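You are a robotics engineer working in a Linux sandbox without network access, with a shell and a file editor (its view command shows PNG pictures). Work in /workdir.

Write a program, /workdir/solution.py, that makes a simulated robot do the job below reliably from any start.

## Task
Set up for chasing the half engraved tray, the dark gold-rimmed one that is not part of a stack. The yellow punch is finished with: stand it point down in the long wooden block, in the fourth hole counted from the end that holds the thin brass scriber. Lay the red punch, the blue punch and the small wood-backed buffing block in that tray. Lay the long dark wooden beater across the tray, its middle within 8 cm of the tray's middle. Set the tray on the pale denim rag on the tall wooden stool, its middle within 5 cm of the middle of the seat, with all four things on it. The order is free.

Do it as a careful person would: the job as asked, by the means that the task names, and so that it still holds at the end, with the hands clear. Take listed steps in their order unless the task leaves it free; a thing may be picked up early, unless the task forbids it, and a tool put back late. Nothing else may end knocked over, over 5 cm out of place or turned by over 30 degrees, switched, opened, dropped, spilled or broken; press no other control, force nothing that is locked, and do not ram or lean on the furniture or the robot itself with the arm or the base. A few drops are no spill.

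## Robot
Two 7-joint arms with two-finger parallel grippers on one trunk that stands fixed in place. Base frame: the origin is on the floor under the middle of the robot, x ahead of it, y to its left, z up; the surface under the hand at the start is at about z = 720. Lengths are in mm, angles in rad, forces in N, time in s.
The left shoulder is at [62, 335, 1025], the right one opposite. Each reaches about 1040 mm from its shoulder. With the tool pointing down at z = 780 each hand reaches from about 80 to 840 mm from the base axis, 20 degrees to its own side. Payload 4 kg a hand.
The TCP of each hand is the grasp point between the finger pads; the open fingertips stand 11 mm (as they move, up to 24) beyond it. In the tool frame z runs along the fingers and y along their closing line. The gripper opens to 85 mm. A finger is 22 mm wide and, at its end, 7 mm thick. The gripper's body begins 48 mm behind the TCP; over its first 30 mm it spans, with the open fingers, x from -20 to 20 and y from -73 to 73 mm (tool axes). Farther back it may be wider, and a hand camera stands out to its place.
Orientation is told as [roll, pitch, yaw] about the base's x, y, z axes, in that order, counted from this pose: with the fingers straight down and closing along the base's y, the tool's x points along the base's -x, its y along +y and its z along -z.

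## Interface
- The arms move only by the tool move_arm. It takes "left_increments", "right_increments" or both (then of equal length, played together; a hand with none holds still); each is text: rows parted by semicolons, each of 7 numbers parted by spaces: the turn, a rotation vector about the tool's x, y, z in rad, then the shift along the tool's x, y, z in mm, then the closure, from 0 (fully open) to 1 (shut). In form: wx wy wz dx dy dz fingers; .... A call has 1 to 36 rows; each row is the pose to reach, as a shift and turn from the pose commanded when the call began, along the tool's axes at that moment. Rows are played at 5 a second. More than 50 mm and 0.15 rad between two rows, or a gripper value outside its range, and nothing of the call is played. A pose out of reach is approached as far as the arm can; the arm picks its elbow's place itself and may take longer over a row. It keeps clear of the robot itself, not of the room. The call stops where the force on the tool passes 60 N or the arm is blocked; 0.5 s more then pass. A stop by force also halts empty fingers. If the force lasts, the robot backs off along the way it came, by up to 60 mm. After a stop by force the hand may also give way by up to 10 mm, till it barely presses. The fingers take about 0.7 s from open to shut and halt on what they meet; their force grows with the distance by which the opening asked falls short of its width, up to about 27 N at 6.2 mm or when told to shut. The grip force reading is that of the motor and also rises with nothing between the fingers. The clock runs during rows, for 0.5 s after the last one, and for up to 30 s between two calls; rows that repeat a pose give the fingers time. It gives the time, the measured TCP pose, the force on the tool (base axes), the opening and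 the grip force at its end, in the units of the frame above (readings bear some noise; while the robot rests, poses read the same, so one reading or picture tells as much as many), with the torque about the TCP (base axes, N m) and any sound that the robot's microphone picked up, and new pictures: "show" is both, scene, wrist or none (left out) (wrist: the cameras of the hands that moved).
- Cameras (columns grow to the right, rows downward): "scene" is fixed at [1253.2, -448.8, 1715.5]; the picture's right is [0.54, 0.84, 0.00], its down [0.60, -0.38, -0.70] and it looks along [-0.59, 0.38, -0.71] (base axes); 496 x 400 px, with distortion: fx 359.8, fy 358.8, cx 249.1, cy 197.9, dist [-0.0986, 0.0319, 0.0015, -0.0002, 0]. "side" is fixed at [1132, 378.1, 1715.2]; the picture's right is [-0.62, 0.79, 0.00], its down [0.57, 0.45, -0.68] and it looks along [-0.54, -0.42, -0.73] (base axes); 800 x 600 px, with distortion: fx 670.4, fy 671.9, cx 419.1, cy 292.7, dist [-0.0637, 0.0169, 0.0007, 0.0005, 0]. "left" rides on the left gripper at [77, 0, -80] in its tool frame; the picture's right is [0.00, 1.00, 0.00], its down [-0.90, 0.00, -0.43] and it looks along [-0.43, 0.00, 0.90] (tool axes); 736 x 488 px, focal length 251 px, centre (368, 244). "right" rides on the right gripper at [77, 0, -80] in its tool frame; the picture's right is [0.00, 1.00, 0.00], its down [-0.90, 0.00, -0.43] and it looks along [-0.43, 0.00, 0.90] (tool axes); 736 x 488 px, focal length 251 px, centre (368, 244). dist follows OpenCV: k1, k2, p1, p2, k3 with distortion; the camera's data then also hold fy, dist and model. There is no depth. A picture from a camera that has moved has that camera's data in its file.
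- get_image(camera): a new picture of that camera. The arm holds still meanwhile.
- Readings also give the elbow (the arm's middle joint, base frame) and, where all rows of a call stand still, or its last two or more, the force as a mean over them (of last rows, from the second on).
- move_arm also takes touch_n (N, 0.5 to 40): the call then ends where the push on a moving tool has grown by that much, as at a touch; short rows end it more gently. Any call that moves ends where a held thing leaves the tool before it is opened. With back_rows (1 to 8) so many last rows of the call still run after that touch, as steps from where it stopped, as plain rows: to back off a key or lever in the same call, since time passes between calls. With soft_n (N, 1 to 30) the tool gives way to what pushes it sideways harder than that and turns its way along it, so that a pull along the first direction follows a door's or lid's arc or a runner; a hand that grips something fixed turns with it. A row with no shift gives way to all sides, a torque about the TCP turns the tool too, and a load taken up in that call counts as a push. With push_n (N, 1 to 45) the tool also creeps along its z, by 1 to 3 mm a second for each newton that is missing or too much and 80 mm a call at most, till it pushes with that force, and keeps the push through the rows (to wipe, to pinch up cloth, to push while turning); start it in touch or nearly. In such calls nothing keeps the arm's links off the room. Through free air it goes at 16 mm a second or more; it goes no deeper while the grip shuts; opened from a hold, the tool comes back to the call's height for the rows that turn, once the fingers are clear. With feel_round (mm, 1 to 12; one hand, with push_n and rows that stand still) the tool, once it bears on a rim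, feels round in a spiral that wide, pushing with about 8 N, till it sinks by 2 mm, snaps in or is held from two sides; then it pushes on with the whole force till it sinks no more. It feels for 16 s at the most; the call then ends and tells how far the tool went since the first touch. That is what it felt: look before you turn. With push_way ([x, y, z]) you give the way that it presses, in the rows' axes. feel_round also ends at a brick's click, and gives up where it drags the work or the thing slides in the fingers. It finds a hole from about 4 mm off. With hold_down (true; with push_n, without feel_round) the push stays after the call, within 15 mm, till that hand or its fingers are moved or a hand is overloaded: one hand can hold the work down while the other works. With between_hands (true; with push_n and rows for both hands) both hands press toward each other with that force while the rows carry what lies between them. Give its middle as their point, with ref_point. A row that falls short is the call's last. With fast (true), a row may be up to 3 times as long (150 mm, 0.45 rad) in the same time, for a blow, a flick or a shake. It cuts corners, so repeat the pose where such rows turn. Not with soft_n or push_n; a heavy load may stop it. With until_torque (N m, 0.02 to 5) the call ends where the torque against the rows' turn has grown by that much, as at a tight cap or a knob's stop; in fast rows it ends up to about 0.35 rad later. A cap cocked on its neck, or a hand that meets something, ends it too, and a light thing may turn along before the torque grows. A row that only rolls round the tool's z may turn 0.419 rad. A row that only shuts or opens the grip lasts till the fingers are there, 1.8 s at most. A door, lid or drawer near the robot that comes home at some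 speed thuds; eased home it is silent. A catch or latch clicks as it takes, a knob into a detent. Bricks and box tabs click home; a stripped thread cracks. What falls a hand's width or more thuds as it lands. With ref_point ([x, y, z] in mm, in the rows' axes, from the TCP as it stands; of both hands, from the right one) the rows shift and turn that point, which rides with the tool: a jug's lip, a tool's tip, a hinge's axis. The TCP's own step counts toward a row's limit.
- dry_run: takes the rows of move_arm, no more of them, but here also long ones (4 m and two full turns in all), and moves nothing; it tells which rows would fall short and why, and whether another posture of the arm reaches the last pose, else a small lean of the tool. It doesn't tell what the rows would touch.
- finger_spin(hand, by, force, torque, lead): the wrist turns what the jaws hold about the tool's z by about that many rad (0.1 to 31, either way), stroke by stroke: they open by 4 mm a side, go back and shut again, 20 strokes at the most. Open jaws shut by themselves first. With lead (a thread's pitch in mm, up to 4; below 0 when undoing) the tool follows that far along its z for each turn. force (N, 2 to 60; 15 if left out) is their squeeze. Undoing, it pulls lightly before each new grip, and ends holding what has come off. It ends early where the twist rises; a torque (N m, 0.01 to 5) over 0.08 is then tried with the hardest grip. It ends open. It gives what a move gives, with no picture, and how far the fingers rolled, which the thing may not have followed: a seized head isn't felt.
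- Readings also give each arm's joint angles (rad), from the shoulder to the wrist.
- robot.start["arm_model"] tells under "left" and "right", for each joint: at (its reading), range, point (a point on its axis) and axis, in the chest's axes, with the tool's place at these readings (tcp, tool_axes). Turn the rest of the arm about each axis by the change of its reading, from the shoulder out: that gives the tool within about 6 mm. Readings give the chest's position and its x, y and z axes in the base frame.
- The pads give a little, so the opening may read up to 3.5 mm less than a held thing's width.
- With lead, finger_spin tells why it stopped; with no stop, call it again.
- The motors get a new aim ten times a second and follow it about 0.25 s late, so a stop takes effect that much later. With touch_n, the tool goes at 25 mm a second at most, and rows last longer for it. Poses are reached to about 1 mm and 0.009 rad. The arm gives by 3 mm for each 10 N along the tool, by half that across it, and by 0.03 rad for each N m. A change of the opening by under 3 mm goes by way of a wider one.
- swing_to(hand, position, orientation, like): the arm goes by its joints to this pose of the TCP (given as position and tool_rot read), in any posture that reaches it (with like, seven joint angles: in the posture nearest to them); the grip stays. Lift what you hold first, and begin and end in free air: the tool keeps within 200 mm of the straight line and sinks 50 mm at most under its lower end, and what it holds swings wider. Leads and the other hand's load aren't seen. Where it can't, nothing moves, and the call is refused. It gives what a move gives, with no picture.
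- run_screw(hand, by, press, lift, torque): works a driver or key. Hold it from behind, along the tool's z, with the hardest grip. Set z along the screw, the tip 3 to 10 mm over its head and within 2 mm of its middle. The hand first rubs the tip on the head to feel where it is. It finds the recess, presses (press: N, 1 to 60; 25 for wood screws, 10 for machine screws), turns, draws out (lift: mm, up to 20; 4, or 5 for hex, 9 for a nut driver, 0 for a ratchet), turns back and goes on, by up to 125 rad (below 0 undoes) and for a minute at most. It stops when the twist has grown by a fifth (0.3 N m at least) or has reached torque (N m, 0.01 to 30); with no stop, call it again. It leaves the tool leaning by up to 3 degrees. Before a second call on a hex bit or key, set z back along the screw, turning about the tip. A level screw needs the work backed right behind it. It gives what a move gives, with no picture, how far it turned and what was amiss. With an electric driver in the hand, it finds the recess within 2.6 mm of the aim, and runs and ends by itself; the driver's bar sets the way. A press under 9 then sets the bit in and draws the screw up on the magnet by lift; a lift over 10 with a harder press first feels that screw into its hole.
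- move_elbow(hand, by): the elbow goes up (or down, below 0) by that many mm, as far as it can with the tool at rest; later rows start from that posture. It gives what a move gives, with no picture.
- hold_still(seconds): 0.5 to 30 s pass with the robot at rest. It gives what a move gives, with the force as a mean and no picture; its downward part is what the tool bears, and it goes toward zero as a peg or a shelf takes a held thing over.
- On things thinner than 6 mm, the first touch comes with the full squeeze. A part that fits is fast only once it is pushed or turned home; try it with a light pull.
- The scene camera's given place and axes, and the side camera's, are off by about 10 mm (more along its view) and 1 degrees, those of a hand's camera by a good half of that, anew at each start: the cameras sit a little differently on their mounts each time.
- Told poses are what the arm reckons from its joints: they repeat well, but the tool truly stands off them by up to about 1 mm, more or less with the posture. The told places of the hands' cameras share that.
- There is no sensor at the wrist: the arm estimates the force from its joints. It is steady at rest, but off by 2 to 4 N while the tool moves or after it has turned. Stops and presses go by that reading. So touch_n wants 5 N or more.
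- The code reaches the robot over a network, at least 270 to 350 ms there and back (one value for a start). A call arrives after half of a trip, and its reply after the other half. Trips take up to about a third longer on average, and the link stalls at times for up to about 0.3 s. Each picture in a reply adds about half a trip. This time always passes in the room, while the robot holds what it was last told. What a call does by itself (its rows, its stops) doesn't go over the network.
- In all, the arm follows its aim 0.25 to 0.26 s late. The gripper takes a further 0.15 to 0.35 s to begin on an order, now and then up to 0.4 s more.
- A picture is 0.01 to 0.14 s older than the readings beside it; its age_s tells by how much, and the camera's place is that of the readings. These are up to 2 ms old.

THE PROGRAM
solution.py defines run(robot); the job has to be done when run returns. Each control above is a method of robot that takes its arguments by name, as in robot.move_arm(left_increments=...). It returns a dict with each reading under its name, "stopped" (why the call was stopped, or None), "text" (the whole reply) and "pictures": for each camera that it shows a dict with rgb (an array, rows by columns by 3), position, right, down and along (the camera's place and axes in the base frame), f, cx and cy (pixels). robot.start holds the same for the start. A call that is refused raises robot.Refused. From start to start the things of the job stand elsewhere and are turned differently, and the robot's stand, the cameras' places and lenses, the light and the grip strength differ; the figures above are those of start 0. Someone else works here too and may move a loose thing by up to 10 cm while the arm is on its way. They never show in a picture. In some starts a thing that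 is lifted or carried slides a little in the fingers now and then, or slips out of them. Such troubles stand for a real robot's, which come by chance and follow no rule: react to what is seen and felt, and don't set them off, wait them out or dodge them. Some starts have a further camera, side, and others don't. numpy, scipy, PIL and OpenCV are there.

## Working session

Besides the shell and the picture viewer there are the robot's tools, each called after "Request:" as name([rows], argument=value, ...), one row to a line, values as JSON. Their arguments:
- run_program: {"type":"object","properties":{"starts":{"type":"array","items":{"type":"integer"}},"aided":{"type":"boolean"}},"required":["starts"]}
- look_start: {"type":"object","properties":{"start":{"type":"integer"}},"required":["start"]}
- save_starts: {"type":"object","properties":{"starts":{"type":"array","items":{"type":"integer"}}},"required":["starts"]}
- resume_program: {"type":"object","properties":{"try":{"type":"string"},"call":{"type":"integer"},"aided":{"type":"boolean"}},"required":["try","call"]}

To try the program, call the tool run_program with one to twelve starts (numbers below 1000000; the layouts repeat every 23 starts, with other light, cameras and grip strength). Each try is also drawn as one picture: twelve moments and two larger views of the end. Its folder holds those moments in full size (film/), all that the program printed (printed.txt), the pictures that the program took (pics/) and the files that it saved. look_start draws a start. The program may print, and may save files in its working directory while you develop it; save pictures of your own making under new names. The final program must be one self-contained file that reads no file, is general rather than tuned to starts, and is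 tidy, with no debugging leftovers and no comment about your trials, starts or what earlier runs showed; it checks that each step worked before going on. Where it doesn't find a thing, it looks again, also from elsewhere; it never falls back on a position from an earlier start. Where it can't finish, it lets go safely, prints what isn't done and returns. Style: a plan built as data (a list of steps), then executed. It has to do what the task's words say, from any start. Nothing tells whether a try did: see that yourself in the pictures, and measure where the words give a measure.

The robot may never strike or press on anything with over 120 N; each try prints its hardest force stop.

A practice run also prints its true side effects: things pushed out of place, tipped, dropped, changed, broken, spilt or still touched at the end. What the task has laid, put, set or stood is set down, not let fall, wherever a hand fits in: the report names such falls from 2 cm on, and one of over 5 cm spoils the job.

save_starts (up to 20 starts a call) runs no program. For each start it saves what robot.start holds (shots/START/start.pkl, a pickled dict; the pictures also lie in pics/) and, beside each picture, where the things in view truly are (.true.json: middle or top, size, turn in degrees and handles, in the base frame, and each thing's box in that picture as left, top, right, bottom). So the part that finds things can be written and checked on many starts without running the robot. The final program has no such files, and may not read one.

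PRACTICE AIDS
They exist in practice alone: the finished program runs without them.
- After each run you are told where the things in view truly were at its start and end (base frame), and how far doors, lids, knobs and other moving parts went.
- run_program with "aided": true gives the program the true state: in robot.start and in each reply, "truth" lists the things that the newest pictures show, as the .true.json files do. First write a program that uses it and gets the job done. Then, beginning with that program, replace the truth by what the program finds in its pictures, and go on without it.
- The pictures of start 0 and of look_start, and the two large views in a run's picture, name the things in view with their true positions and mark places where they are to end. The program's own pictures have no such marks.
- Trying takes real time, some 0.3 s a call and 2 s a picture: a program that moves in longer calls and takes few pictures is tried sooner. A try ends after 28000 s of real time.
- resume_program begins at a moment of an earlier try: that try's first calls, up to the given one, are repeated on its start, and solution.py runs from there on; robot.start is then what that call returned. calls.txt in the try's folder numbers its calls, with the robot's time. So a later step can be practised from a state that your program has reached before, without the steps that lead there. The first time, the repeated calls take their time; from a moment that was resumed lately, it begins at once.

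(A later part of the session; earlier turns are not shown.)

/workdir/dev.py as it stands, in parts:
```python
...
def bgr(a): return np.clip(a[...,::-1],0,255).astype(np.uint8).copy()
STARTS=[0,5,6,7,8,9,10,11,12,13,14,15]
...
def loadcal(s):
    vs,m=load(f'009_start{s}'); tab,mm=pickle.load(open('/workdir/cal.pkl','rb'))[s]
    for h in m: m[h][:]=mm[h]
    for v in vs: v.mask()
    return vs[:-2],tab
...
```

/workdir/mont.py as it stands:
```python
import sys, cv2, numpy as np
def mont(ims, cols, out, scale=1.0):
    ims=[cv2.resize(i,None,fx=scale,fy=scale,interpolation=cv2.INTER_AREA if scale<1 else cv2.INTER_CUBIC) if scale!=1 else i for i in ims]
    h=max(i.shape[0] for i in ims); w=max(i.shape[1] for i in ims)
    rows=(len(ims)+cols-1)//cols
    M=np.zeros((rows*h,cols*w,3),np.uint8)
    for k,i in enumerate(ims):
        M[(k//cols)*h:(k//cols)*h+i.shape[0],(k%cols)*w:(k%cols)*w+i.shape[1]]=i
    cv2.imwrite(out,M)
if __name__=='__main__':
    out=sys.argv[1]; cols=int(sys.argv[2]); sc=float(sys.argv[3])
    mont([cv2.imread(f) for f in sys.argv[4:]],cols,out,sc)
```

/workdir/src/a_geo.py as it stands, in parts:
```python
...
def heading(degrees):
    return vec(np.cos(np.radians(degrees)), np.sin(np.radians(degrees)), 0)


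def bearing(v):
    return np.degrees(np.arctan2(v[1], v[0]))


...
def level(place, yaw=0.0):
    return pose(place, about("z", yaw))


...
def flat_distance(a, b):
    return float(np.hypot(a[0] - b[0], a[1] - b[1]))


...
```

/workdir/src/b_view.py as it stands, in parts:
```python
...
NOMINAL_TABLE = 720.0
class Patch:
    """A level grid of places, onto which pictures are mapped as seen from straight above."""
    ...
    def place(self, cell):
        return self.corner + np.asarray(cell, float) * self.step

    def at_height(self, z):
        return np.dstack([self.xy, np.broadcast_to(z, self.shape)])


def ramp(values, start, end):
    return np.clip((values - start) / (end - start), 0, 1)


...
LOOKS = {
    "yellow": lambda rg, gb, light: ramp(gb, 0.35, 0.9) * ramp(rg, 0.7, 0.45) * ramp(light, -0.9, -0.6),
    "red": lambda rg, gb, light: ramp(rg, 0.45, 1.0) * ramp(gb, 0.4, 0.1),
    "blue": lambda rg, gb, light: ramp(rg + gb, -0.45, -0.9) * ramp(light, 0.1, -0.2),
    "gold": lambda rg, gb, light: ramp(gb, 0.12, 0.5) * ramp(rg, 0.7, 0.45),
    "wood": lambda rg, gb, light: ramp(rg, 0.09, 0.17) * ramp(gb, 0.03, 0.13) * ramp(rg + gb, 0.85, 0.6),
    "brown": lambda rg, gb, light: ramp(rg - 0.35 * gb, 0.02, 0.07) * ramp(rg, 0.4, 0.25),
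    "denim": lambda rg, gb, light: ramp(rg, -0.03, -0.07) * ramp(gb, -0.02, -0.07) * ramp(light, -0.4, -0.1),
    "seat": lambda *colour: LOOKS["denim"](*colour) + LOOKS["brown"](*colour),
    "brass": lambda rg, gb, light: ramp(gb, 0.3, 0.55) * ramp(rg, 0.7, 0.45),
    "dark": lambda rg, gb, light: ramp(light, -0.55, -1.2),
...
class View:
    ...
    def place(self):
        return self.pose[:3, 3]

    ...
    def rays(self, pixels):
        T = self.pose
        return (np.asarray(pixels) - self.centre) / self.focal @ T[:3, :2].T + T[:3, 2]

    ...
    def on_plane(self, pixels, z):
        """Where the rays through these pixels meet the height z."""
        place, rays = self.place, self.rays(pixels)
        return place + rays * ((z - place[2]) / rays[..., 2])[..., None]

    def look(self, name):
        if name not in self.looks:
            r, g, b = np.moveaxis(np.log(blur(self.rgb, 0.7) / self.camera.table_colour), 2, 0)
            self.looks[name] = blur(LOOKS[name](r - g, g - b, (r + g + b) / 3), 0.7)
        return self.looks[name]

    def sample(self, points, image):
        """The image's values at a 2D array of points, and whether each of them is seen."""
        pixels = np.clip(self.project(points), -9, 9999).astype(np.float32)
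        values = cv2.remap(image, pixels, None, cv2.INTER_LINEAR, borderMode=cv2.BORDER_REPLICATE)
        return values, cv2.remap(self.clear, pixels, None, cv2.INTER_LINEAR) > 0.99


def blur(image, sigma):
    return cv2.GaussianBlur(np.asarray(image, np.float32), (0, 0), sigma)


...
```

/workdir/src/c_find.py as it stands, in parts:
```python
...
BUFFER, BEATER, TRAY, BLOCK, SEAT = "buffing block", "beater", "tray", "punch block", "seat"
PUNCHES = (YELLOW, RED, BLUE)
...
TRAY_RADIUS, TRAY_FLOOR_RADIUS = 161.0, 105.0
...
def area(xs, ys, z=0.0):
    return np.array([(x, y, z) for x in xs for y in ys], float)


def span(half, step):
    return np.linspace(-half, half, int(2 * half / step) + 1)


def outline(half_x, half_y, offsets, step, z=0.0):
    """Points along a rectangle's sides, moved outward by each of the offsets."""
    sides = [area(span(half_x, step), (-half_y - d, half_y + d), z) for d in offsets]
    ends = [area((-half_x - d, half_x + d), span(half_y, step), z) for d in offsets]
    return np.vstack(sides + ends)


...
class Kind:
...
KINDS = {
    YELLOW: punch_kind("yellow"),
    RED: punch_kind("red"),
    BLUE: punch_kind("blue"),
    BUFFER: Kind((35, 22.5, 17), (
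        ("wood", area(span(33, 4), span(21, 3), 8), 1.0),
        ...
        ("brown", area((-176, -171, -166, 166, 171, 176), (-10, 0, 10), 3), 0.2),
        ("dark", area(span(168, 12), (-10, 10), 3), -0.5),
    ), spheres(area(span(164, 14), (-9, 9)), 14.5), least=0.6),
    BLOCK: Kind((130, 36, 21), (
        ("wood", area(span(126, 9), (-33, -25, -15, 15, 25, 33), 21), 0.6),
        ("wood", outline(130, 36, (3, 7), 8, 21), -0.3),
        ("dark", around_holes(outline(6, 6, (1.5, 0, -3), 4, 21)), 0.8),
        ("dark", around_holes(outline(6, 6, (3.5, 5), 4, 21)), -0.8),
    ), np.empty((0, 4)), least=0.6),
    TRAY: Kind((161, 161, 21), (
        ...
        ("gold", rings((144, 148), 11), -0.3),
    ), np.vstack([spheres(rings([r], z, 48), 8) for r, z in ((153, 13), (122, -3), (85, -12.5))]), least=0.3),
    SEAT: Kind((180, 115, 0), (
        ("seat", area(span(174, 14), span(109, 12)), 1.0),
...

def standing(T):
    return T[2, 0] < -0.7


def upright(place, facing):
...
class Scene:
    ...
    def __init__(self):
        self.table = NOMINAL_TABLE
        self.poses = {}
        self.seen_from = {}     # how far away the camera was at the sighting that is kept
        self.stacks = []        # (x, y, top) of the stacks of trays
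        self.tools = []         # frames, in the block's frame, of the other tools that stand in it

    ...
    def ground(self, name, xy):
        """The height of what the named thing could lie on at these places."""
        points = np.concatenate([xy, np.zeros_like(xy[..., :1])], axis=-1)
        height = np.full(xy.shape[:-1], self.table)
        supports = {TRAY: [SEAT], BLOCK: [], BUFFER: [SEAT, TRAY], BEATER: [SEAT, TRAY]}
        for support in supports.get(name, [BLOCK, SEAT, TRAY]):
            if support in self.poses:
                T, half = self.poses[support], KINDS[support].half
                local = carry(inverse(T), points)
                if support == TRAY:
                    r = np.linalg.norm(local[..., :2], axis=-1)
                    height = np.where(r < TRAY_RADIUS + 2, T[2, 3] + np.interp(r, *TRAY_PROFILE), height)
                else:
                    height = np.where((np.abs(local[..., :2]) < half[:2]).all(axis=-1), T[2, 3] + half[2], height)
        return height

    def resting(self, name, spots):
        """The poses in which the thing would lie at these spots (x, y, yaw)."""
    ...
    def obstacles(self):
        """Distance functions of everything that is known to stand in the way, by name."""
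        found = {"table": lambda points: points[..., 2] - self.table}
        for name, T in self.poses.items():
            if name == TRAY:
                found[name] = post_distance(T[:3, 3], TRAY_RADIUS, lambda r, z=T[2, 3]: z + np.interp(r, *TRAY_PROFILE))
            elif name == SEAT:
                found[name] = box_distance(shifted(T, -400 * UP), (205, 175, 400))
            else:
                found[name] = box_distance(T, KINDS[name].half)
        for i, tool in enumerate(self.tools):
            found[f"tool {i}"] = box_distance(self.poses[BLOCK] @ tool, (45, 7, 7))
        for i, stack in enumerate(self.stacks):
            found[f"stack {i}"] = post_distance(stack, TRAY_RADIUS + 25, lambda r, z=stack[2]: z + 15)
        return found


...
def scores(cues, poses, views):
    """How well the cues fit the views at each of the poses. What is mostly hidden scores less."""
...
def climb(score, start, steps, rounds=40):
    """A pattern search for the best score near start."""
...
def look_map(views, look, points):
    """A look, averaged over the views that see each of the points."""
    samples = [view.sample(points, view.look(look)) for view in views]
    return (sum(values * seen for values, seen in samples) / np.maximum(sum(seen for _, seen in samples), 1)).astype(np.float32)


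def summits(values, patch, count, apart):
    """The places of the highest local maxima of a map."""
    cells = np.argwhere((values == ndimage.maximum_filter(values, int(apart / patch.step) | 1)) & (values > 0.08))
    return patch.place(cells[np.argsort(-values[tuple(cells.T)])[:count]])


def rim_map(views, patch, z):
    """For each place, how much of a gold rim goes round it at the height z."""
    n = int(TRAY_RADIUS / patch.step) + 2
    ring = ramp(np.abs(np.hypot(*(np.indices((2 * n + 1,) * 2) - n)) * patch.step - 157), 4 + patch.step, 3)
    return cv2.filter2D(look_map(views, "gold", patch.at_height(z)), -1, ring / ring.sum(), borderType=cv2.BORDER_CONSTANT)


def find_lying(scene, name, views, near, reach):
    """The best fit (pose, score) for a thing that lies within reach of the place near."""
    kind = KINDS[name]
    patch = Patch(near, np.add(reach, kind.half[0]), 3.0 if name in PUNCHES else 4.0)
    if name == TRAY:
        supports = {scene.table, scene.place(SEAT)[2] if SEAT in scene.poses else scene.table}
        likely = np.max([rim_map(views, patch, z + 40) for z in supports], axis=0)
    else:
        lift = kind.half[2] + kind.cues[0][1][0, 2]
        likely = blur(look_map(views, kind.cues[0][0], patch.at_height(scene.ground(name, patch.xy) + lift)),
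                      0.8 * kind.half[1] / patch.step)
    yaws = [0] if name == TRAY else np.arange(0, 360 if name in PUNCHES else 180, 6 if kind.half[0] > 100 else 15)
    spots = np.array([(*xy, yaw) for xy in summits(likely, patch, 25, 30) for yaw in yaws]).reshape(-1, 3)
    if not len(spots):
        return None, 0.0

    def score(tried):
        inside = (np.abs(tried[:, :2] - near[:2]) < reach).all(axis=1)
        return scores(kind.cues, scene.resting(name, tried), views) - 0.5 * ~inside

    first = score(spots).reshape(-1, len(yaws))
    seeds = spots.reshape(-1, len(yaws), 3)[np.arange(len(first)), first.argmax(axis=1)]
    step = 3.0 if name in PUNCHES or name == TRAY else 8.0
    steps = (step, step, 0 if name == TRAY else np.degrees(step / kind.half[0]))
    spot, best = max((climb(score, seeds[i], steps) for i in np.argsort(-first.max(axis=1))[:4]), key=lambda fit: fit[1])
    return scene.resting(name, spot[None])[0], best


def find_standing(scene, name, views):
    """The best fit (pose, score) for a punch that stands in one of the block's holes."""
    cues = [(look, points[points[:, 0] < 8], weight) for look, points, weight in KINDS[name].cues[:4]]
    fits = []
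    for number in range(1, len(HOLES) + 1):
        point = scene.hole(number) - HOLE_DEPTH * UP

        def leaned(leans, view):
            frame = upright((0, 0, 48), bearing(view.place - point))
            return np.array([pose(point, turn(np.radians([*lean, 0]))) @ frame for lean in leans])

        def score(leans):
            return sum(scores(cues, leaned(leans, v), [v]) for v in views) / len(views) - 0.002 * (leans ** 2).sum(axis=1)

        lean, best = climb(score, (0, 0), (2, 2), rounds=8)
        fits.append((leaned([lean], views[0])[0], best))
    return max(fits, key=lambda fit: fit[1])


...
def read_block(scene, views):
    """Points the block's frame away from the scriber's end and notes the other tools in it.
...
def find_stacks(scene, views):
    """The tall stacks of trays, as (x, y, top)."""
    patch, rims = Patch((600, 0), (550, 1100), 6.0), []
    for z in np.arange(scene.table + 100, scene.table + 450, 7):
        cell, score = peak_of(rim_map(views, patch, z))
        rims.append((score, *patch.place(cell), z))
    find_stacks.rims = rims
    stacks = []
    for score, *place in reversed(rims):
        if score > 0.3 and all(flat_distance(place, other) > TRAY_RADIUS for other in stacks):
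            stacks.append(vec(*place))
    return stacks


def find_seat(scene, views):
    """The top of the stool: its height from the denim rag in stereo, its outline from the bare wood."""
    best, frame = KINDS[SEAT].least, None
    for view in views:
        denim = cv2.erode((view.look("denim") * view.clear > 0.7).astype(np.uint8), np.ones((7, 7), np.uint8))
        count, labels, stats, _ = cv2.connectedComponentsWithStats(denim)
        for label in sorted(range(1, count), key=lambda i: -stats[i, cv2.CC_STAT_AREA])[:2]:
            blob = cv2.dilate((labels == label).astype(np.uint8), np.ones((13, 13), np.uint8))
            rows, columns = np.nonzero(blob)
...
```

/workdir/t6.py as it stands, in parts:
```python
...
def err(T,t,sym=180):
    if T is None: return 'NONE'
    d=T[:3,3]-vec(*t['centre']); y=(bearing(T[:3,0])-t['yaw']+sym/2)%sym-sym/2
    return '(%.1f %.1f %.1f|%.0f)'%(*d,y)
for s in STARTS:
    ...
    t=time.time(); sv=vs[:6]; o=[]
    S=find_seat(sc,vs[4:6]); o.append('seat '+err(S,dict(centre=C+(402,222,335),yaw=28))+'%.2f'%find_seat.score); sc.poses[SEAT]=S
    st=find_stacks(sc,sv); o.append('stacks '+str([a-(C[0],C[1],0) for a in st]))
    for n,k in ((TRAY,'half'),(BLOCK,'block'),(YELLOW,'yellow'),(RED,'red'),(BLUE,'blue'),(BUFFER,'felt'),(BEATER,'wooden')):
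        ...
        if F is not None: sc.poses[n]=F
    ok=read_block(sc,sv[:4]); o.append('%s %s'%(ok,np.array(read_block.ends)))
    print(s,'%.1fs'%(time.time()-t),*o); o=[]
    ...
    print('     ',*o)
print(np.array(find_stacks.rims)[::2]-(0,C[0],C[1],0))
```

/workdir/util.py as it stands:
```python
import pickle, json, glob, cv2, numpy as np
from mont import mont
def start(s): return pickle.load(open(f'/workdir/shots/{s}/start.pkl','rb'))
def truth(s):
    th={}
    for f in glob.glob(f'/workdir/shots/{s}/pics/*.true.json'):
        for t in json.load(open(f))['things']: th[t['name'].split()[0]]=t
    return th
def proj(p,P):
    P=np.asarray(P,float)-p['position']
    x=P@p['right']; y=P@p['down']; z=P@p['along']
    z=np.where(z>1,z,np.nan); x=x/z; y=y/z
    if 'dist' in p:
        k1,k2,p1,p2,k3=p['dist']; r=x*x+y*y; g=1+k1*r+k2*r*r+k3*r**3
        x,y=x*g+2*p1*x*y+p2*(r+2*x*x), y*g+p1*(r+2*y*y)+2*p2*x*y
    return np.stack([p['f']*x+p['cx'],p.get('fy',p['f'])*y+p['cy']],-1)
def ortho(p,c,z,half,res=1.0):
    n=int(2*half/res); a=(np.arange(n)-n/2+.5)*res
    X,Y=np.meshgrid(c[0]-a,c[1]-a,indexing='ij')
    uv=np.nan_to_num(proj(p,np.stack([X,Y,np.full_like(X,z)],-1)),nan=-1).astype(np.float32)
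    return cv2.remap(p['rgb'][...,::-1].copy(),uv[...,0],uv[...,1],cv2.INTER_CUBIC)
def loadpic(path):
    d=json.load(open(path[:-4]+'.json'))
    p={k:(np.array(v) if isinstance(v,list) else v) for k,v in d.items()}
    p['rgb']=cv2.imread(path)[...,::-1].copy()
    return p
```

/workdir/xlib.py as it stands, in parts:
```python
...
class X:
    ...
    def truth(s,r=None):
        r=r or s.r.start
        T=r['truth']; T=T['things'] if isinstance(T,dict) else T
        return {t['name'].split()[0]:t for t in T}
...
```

```bash
cd /workdir; cat > t7.py <<'E'
from dev import *
ims=[]
for s in STARTS:
    vs,tab=loadcal(s); T=truth(s); C=vec(*T['half']['centre']); S=C+(402,222,0)
    P=Patch(S,300,2.0); pts=P.at_height(1074)
    def agreed(look,views):
        sm=[v.sample(pts,v.look(look)) for v in views]
        a=np.min([np.where(seen,val,1) for val,seen in sm],axis=0); return a*(sum(seen for _,seen in sm)>=2)
    o=[]
    for views in (vs[4:6],vs[4:7]):
        w=agreed('brown',views)>0.5; d=agreed('denim',views)>0.4
        m=cv2.morphologyEx((w|d).astype(np.uint8),cv2.MORPH_CLOSE,np.ones((5,5),np.uint8))
        m=cv2.morphologyEx(m,cv2.MORPH_OPEN,cv2.getStructuringElement(cv2.MORPH_ELLIPSE,(15,15)))
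        n,lab=cv2.connectedComponents(m); m=lab==lab[150,150]
        for mm in (m,m&w):
            (c,sz,a)=cv2.minAreaRect(P.xy[mm].astype(np.float32)); o.append('%s %s %.0f'%(np.round(c-S[:2]),np.round(sz),a))
        ims.append(np.dstack([d*255,m*100,w*255]).astype(np.uint8))
    print(s,*o,sep=' | ')
vs,tab=loadcal(13); ims=ims[:10]; v=vs[10]; ims+=[cv2.resize(bgr(v.rgb),(301,200)),cv2.resize(bgr(np.dstack([v.look('brown')*255]*3)),(301,200))]
mont(ims,6,'v/m.png')
E
python t7.py
```

```text
0 | [ 11. -11.] [395. 277.] 39 | [2. 5.] [388. 241.] 39 | [ 10. -13.] [382. 269.] 34 | [5. 3.] [377. 229.] 36
5 | [ 14. -15.] [409. 280.] 42 | [-5. 14.] [376. 259.] 33 | [ 10. -15.] [388. 272.] 34 | [3. 5.] [375. 236.] 33
6 | [ 13. -13.] [404. 274.] 41 | [-0.  9.] [386. 244.] 37 | [ 14. -17.] [395. 263.] 38 | [2. 7.] [374. 230.] 34
7 | [ 3. -7.] [381. 282.] 34 | [-0.  7.] [381. 239.] 37 | [  7. -13.] [383. 267.] 34 | [1. 7.] [369. 229.] 34
8 | [ 13. -13.] [410. 279.] 42 | [-6. 15.] [376. 260.] 33 | [ 14. -18.] [399. 265.] 38 | [2. 6.] [374. 237.] 34
9 | [ 15. -10.] [416. 287.] 44 | [7. 2.] [410. 258.] 44 | [ 13. -15.] [395. 267.] 36 | [-2.  2.] [388. 239.] 32
10 | [ 14. -16.] [415. 275.] 40 | [ 4. -3.] [415. 242.] 40 | [ 18. -17.] [399. 264.] 37 | [ 3. -0.] [395. 230.] 35
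11 | [  9. -16.] [392. 269.] 36 | [3. 2.] [385. 228.] 37 | [ 12. -19.] [394. 263.] 37 | [1. 5.] [373. 227.] 34
12 | [11. -1.] [423. 304.] 49 | [-10.  25.] [392. 294.] 37 | [10. -9.] [388. 277.] 34 | [4. 9.] [378. 241.] 34
13 | [ 14. -11.] [409. 280.] 43 | [6. 2.] [403. 249.] 43 | [  9. -12.] [386. 272.] 34 | [7. 0.] [388. 232.] 37
14 | [13. -9.] [407. 282.] 42 | [ 0. 11.] [390. 251.] 39 | [ 15. -16.] [394. 263.] 37 | [7. 3.] [383. 225.] 37
15 | [ 13. -13.] [406. 274.] 41 | [-1.  7.] [388. 247.] 37 | [  8. -12.] [387. 271.] 34 | [1. 7.] [374. 235.] 34
```

View /workdir/v/m.png

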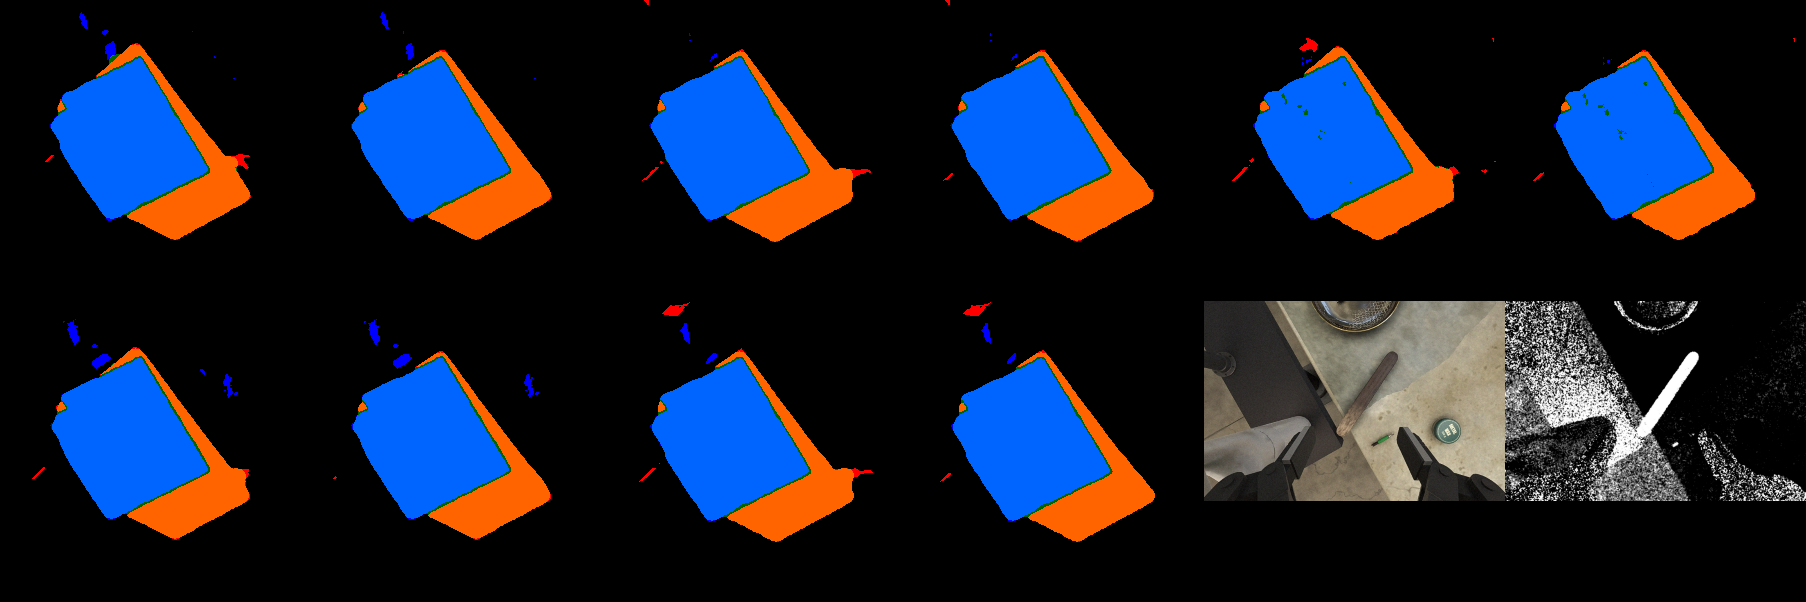

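```bash
cd /workdir; python - <<'E'
s=open('src/b_view.py').read()
s=s.replace('''    "seat": lambda *colour: LOOKS["denim"](*colour) + LOOKS["brown"](*colour),\n''','')
s=s.replace("0.02, 0.07) * ramp(rg, 0.4, 0.25),","0.02, 0.07) * ramp(rg, 0.4, 0.25) * ramp(light, -1.2, -0.85),")
open('src/b_view.py','w').write(s)
s=open('src/c_find.py').read()
a=s.index('    SEAT: Kind((180'); b=s.index('}\n\n\ndef standing')
s=s[:a]+s[b:]
s=s.replace('''        ("dark", area(span(168, 12), (-10, 10), 3), -0.5),\n''','')
s=s.replace('''        ("wood", outline(130, 36, (3, 7), 8, 21), -0.3),
''','''        ("wood", area(span(126, 9), (-43, -39, 39, 43), 21), -0.2),
        ("wood", area((-160, -150, -140, -134, 134, 140, 150, 160), span(30, 10), 21), -0.3),
        ("wood", area((-126, -120, -114, 114, 120, 126), span(30, 10), 21), 0.3),
''').replace("np.empty((0, 4)), least=0.6)","np.empty((0, 4)), least=0.8)").replace("least=0.3)","least=0.2)")
s=s.replace('''        self.stacks = []  ''','''        self.seat_half = None   # half of the seat's length and width
        self.stacks = []  ''')
s=s.replace("T, half = self.poses[support], KINDS[support].half\n","T, half = self.poses[support], (*self.seat_half, 0) if support == SEAT else KINDS[support].half\n")
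s=s.replace("(205, 175, 400))","(*np.add(self.seat_half, (20, 60)), 400))")
a=s.index('def find_lying'); b=s.index('def find_standing')
s=s[:a]+'''def find_lying(scene, name, views, near, reach):
    """The best fit (pose, score) for a thing that lies within reach of the place near."""
    kind = KINDS[name]
    length, width, thickness = kind.half
    patch = Patch(near, np.add(reach, length), 3.0 if name in PUNCHES else 4.0)
    if name == TRAY:
        supports = {scene.table, scene.place(SEAT)[2] if SEAT in scene.poses else scene.table}
        likely = np.max([rim_map(views, patch, z + 40) for z in supports], axis=0)
        yaws, slides, steps = [0], np.zeros(1), (3, 3, 0)
    else:
        look, points, _ = kind.cues[0]
        marked = look_map(views, look, patch.at_height(scene.ground(name, patch.xy) + thickness + points[0, 2]))
        likely = blur(marked, 0.8 * width / patch.step) - blur(marked, 2 * width / patch.step)
        yaws = np.arange(0, 360 if name in PUNCHES else 180, 6 if length > 100 else 15)
        step = min(0.5 * width, 6)
        slides, steps = span(length, step), (step, step, np.degrees(step / length))
    spots = np.array([[(*xy, yaw) for yaw in yaws] for xy in summits(likely, patch, 30, 30)])
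    if not len(spots):
        return None, 0.0

    def score(tried):
        poses = scene.resting(name, tried)
        beyond = np.maximum(np.abs(tried[:, :2] - near[:2]) - reach, 0).sum(axis=1)
        return scores(kind.cues, poses, views) - 0.5 * np.abs(poses[:, 2, 0]) - 0.004 * beyond

    def settle(spot):
        for _ in range(2):
            line = spot + np.outer(slides, heading(spot[2]))
            spot, best = climb(score, line[np.argmax(score(line))], steps)
        return spot, best

    first = score(spots.reshape(-1, 3)).reshape(spots.shape[:2])
    seeds = [spots[i, first[i].argmax()] for i in np.argsort(-first.max(axis=1))[:4]]
    if name in scene.poses:
        seeds.append(vec(*scene.place(name)[:2], bearing(scene.poses[name][:3, 0])))
    spot, best = max(map(settle, seeds), key=lambda fit: fit[1])
    return scene.resting(name, spot[None])[0], best


'''+s[b:]
s=s.replace("/ len(views) - 0.002 * (leans ** 2).sum(axis=1)","/ len(views) - 0.002 * (leans ** 2).sum(axis=1) + 0.15")
a=s.index('    find_stacks.rims'); b=s.index('def find_seat')
s=s[:a]+'''    least, stacks = max(0.2, 0.7 * max(rims)[0]), []
    for score, *place in reversed(rims):
        if score > least and all(flat_distance(place, other) > TRAY_RADIUS for other in stacks):
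            stacks.append(vec(*place))
    return stacks


def denim_patches(views):
    """The middles of denim-coloured patches that stand high above the table, placed by stereo."""
    for view in views:
        denim = cv2.erode((view.look("denim") * view.clear > 0.7).astype(np.uint8), np.ones((7, 7), np.uint8))
        count, labels, stats, _ = cv2.connectedComponentsWithStats(denim)
        for label in sorted(range(1, count), key=lambda i: -stats[i, cv2.CC_STAT_AREA])[:3]:
            rows, columns = np.nonzero(cv2.dilate((labels == label).astype(np.uint8), np.ones((9, 9), np.uint8)))
            pixels = np.column_stack([columns, rows])[None, ::1 + len(rows) // 3000]
            own = view.grey[pixels[..., 1], pixels[..., 0]]

            def agreement(z):
                samples = [other.sample(view.on_plane(pixels, z), other.grey) for other in views if other is not view]
                return max(np.corrcoef(own[seen], grey[seen])[0, 1] if seen.mean() > 0.5 else 0 for grey, seen in samples)

            if len(rows) > 1500 and view.rays(pixels)[..., 2].max() < -0.1:
                z = max(np.arange(NOMINAL_TABLE + 150, view.place[2] - 100, 4.0), key=agreement, default=NOMINAL_TABLE)
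                z = max(z + span(4, 0.5), key=agreement)
                if agreement(z) > 0.6:
                    yield view.on_plane(pixels, z)[0].mean(axis=0)


def find_seat(views):
    """The top of the stool and its half sizes, from the bare wood round the rag; or None."""
    for rag in denim_patches(views):
        patch = Patch(rag, 380, 2.0)

        def agreed(look):
            samples = [view.sample(patch.at_height(rag[2]), view.look(look)) for view in views]
            least = np.min([np.where(seen, values, 1) for values, seen in samples], axis=0)
            return (least > 0.45) & (sum(seen for _, seen in samples) >= 2)

        wood = agreed("brown")
        top = cv2.morphologyEx((wood | agreed("denim")).astype(np.uint8), cv2.MORPH_CLOSE, np.ones((5, 5), np.uint8))
        top = cv2.morphologyEx(top, cv2.MORPH_OPEN, cv2.getStructuringElement(cv2.MORPH_ELLIPSE, (15, 15)))
        labels = cv2.connectedComponents(top)[1]
        wood &= (labels == labels[patch.shape[0] // 2, patch.shape[1] // 2]) & (labels > 0)
        if wood.sum() * patch.step ** 2 > 8000:
            middle, (length, width), yaw = cv2.minAreaRect(patch.xy[wood].astype(np.float32))
            if length < width:
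                length, width, yaw = width, length, yaw + 90
            if width > 150 and length < 480:
                return level((*middle, rag[2]), yaw), (length / 2, width / 2)
    return None


'''
open('src/c_find.py','w').write(s)
s=open('t6.py').read()
s=s.replace("S=find_seat(sc,vs[4:6]);","S2,_=find_seat(vs[4:6]); o.append('seat2 '+err(S2,dict(centre=C+(402,222,335),yaw=28))); S,sc.seat_half=find_seat(vs[4:7][::-1]);").replace("+'%.2f'%find_seat.score","").replace("print(np.array(find_stacks.rims)[::2]-(0,C[0],C[1],0))","").replace("o.append('%s %s'%(ok,np.array(read_block.ends)))","o.append('%s'%ok)").replace("str([a-(C[0],C[1],0) for a in st])","str(np.round([a-(C[0],C[1],0) for a in st]))").replace("'(%.1f %.1f %.1f|%.0f)'%(*d,y)","'(%.0f %.0f %.0f|%.0f)'%(*d,y)")
open('t6.py','w').write(s)
E
python t6.py | cut -c1-330
```

```text
0 5.2s seat2 (1 5 -1|11) seat (1 7 -2|5) stacks [[ 137.  638. 1002.]] tray(-0 1 -0|-90)0.29 punc(-0 -0 -0|-0)0.99 yell(1 1 0|-1)0.75 red (0 0 0|-0)0.85 blue(-1 -1 -0|124)0.50 buff(0 0 -0|1)0.87 beat(1 -0 -0|0)1.02 True
      tray(-1 2 -0|-90)0.60 punc(0 1 -0|-0)1.38 punc(-1 1 -0|-0)1.30 yell(0 1 0|-1)1.07 red (-0 1 0|0)1.13 blue(-1 -1 -0|153)0.83 blue(-1 -0 -0|95)0.95 buff(-1 2 -0|0)0.92 beat(2 -1 -0|0)1.17
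5 5.8s seat2 (-5 14 -2|5) seat (4 4 -3|5) stacks [[ 137.  625. 1010.]] tray(-2 1 1|-90)0.27 punc(0 -2 1|-0)1.00 yell(-1 -1 1|-2)0.82 red (-0 -1 1|-0)0.88 blue(-1 -3 1|137)0.40 buff(0 -1 1|-0)0.84 beat(-1 -2 1|0)0.96 True
      tray(-2 -1 1|-90)0.55 punc(1 -1 1|-0)1.39 punc(-1 -3 1|-0)1.19 yell(-1 -2 1|-2)1.09 red (-1 -2 1|-0)1.13 blue(0 -3 1|-180)0.84 blue(-2 -4 1|138)0.90 buff(-0 -1 1|-0)0.83 beat(0 -1 1|0)1.13
6 5.5s seat2 (-1 9 -2|9) seat (1 7 -2|6) stacks [[ 130.  618. 1016.]] tray(-1 2 -0|-90)0.26 punc(-1 -1 -0|-0)0.99 yell(-0 0 0|-1)0.74 red (-1 -0 0|-0)0.84 blue(-1 -2 -0|141)0.42 buff(-0 0 -0|1)0.85 beat(4 -1 -0|0)0.99 True
      tray(-2 2 -0|-90)0.52 punc(-0 -0 -0|-0)1.35 punc(-1 0 -0|-0)1.21 yell(-1 0 0|-2)1.07 red (-0 1 0|-0)1.12 blue(-1 -3 -0|169)0.81 blue(-2 -1 -0|101)0.88 buff(-1 1 -0|-0)0.89 beat(0 -1 -0|-0)1.17
7 5.4s seat2 (1 8 -4|9) seat (2 7 -3|6) stacks [[ 133.  627. 1009.]] tray(-2 4 -0|-90)0.25 punc(-2 1 -0|0)0.98 yell(-1 2 0|-2)0.79 red (-1 1 0|0)0.88 blue(-3 -1 -0|153)0.45 buff(-1 0 -0|0)0.84 beat(-1 0 -0|-1)1.04 True
      tray(-2 3 -0|-90)0.52 punc(-1 2 -0|-0)1.30 punc(-1 1 -0|-0)1.26 yell(-1 2 0|-1)1.07 red (-0 2 0|-0)1.14 blue(-2 -1 -0|164)0.85 blue(-3 -0 -0|139)0.95 buff(-3 -3 -0|6)0.69 beat(-0 2 -0|-0)1.12
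8 5.3s seat2 (-7 16 -1|5) seat (2 6 -2|6) stacks [[ 132.  614. 1017.]] tray(-2 1 1|-90)0.25 punc(-2 -1 1|-0)0.96 yell(-1 -1 2|-2)0.79 red (-1 -1 2|0)0.86 blue(-2 -3 1|146)0.42 buff(-1 -1 1|1)0.86 beat(2 -3 1|-0)1.08 True
      tray(-2 1 1|-90)0.50 punc(-1 -1 1|-0)1.30 punc(-1 0 1|0)1.21 yell(-1 -1 2|-3)1.07 red (-1 0 2|-0)1.12 blue(-2 -3 1|146)0.76 blue(-3 -2 1|112)0.90 buff(-1 0 1|1)0.89 beat(0 -2 1|-0)1.17
9 5.5s seat2 (3 5 -2|21) seat (-6 2 3|4) stacks [[ 134.  625. 1011.]] tray(-1 2 2|-90)0.30 punc(-1 -1 2|-0)1.05 yell(-1 0 2|-2)0.82 red (-2 0 2|0)0.89 blue(-2 -2 2|140)0.52 buff(-0 -0 2|-1)0.79 beat(-3 0 2|-0)1.03 True
      tray(-2 -0 2|-90)0.57 punc(-1 -0 2|-0)1.40 punc(-2 -1 2|-0)1.31 yell(-1 -1 2|-2)1.07 red (-1 -0 2|-0)1.11 blue(-3 -2 2|126)0.83 blue(-3 -2 2|119)0.94 buff(-1 4 2|-1)0.68 beat(0 -1 2|-0)1.15
10 4.8s seat2 (3 3 0|17) seat (-1 -1 2|6) stacks [[ 131.  627. 1010.]] tray(1 2 1|-90)0.26 punc(1 -0 1|-0)0.97 yell(1 1 1|-1)0.69 red (1 1 1|-0)0.84 blue(1 -1 1|140)0.43 buff(2 0 1|-0)0.79 beat(1 -2 1|1)0.99 True
      tray(1 2 1|-90)0.55 punc(2 1 1|0)1.33 punc(2 1 1|-0)1.24 yell(1 0 1|-2)1.07 red (1 1 1|1)1.12 blue(0 -1 1|130)0.82 blue(0 -1 1|113)0.85 buff(3 2 1|-0)0.74 beat(1 -2 1|1)1.13
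11 4.4s seat2 (2 1 -2|9) seat (0 5 -2|6) stacks [[ 132.  626. 1010.]] tray(-3 2 1|-90)0.30 punc(-2 -1 1|-0)1.00 yell(-2 0 2|-1)0.84 red (-2 -0 2|-0)0.89 blue(-3 -3 1|147)0.46 buff(-1 -1 1|1)0.84 beat(0 0 1|0)1.04 True
      tray(-3 0 1|-90)0.54 punc(-2 -0 1|-0)1.32 punc(-2 -1 1|-0)1.25 yell(-2 -0 2|-2)1.07 red (-1 0 2|-0)1.14 blue(-2 -3 1|172)0.83 blue(-3 -2 1|140)0.94 buff(-1 -1 1|1)0.82 beat(-0 1 1|-0)1.16
12 4.3s seat2 (-22 30 0|5) seat (3 8 0|6) stacks [[ 134.  629. 1011.]] tray(-0 2 2|-90)0.28 punc(-0 0 2|-0)0.96 yell(1 1 2|-2)0.73 red (0 1 2|-0)0.81 blue(-1 -1 2|130)0.46 buff(1 1 2|1)0.84 beat(1 -0 2|0)1.04 True
      tray(-1 2 2|-90)0.52 punc(-0 1 2|-0)1.37 punc(-1 1 2|-0)1.24 yell(-0 1 2|-2)1.07 red (-1 1 2|0)1.12 blue(-2 -1 2|131)0.80 blue(-1 0 2|117)0.95 buff(1 2 2|2)0.85 beat(1 0 2|1)1.15
13 4.2s seat2 (5 4 -2|17) seat (6 1 -2|9) stacks [[ 131.  616. 1017.]] tray(-2 1 1|-90)0.29 punc(-1 -1 1|-0)1.01 yell(-1 -0 1|-2)0.82 red (-2 -1 1|0)0.88 blue(-2 -3 1|148)0.49 buff(-1 -1 1|2)0.81 beat(-1 -3 1|0)1.00 True
      tray(-2 0 1|-90)0.55 punc(-1 -1 1|-0)1.37 punc(-1 -1 1|-0)1.24 yell(-2 -1 1|-1)1.06 red (-1 -0 1|0)1.09 blue(-2 -3 1|146)0.81 blue(-3 -2 1|108)0.93 buff(-1 0 1|-1)0.82 beat(-1 -2 1|0)1.12
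14 4.9s seat2 (1 11 -4|11) seat (7 3 -2|9) stacks [[ 136.  630. 1008.]] tray(-0 2 -1|-90)0.28 punc(-0 1 -1|-0)1.00 yell(0 1 -0|-1)0.73 red (-0 1 -0|0)0.88 blue(-1 0 -1|130)0.50 buff(0 2 -1|1)0.85 beat(2 0 -1|1)1.08 True
      tray(0 2 -1|-90)0.57 punc(0 1 -1|0)1.36 punc(2 1 -1|-0)1.27 yell(0 1 -0|-2)1.07 red (1 1 -0|0)1.13 blue(-1 -0 -1|150)0.82 blue(1 0 -1|-145)0.97 buff(2 3 -1|0)0.89 beat(2 -1 -1|0)1.17
15 5.7s seat2 (4 4 -4|18) seat (2 8 -4|6) stacks [[ 134.  623. 1009.]] tray(-3 1 0|-90)0.25 punc(-2 -1 0|-0)1.01 yell(-3 0 1|-2)0.82 red (-2 -0 1|0)0.88 blue(-3 -2 0|139)0.44 buff(-2 -0 0|1)0.86 beat(-2 -2 0|0)1.01 True
      tray(-3 0 0|-90)0.59 punc(-1 -0 0|0)1.37 punc(-1 -0 0|-0)1.22 yell(-2 -1 1|-2)1.07 red (-1 -0 1|0)1.13 blue(-2 -2 0|155)0.81 blue(-2 -2 0|139)0.95 buff(-0 2 0|-0)0.78 beat(-1 -2 0|-0)1.13
```

```bash
cd /workdir; ls; wc -l src/*; cat src/a_geo.py
```

```text
cal.pkl
dev.py
e1.py
e2.py
e3.py
e4.py
e5.py
e6.py
e7.py
e8.py
mont.py
pics
runs
shots
solution.py
src
start0
t1.py
t2.py
t3.py
t4.py
t5.py
t6.py
t7.py
tab.py
util.py
v
xlib.py
  109 src/a_geo.py
  172 src/b_view.py
  391 src/c_find.py
  672 total
import itertools
from dataclasses import dataclass, field

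import cv2
import numpy as np
from scipy import ndimage, optimize
from scipy.spatial.transform import Rotation

# ------------------------------------------------------------------ geometry
# A pose is a 4 x 4 matrix in the base frame. Lengths are in mm, named angles in degrees.

UP = np.array([0.0, 0.0, 1.0])
TOOL_DOWN = np.diag([-1.0, 1.0, -1.0])


def vec(*values):
    return np.array(values, float)


def unit(v):
    return v / np.linalg.norm(v)


def pose(place=(0, 0, 0), axes=np.eye(3)):
    T = np.eye(4)
    T[:3, :3], T[:3, 3] = axes, place
    return T


def inverse(T):
    return pose(-T[:3, :3].T @ T[:3, 3], T[:3, :3].T)


def shifted(T, by):
    return pose(T[:3, 3] + by, T[:3, :3])


def carry(T, points):
    return np.asarray(points, float) @ T[:3, :3].T + T[:3, 3]


def carry_spheres(T, spheres):
    return np.column_stack([carry(T, spheres[:, :3]), spheres[:, 3]])


def turn(rotation_vector):
    return cv2.Rodrigues(np.asarray(rotation_vector, float))[0]


def turn_of(axes):
    return Rotation.from_matrix(axes).as_rotvec()


def about(axis, degrees):
    return turn(np.eye(3)["xyz".index(axis)] * np.radians(degrees))


def heading(degrees):
    return vec(np.cos(np.radians(degrees)), np.sin(np.radians(degrees)), 0)


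def bearing(v):
    return np.degrees(np.arctan2(v[1], v[0]))


def wrapped(degrees):
    return (degrees + 180) % 360 - 180


def level(place, yaw=0.0):
    return pose(place, about("z", yaw))


def leaning(yaw, lean):
    """Tool axes that lean from straight down toward the bearing yaw, where the camera is too."""
    return about("z", yaw) @ about("y", -lean) @ about("x", 180)


def flat_distance(a, b):
    return float(np.hypot(a[0] - b[0], a[1] - b[1]))


def chain(start, end, count, radius):
    """Spheres (x, y, z, radius) in a line."""
    return [[*p, radius] for p in np.linspace(start, end, count)]


def finger_reach(gap):
    """How far the fingertips stand beyond the TCP at this opening."""
    return 24 - 57 * (1 - np.sqrt(1 - (gap / 114 - 0.103) ** 2))


def hand_spheres(gap):
    """The gripper, its camera and the wrist as spheres in the tool frame."""
    y, tip = gap / 2, finger_reach(gap)
    knuckle = (55 + gap / 12, -63 - gap / 3.6)
    side = [[0, 40, -80, 16], [0, 15, -86, 24]]
    side += chain((16, 22, -78), (-16, 22, -78), 2, 14)
    for x in (-7, 0, 7):
        side += chain((x, y + 4, tip - 4), (x, y + 4, tip - 34), 5, 4)
    for x in (-1, 1):
        side += chain((7 * x, y + 10, tip - 30), (7 * x, y + 25, tip - 51), 3, 7)
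        side += chain((6 * x, y + 25, tip - 51), (6 * x, *knuckle), 5, 7.5)[1:]
        side += chain((13 * x, y + 8, tip - 45), (13 * x, 13, -77), 4, 7)
    side += [[77, 12, -92, 20], [58, 28, -155, 25]]
    middle = [[16, 0, -78, 15], [-16, 0, -78, 15], [0, 0, -108, 40], [50, 0, -112, 22]] + chain((0, 0, -150), (0, 0, -310), 5, 48)
    return np.vstack([side, np.array(side) * (1, -1, 1, 1), middle])
```

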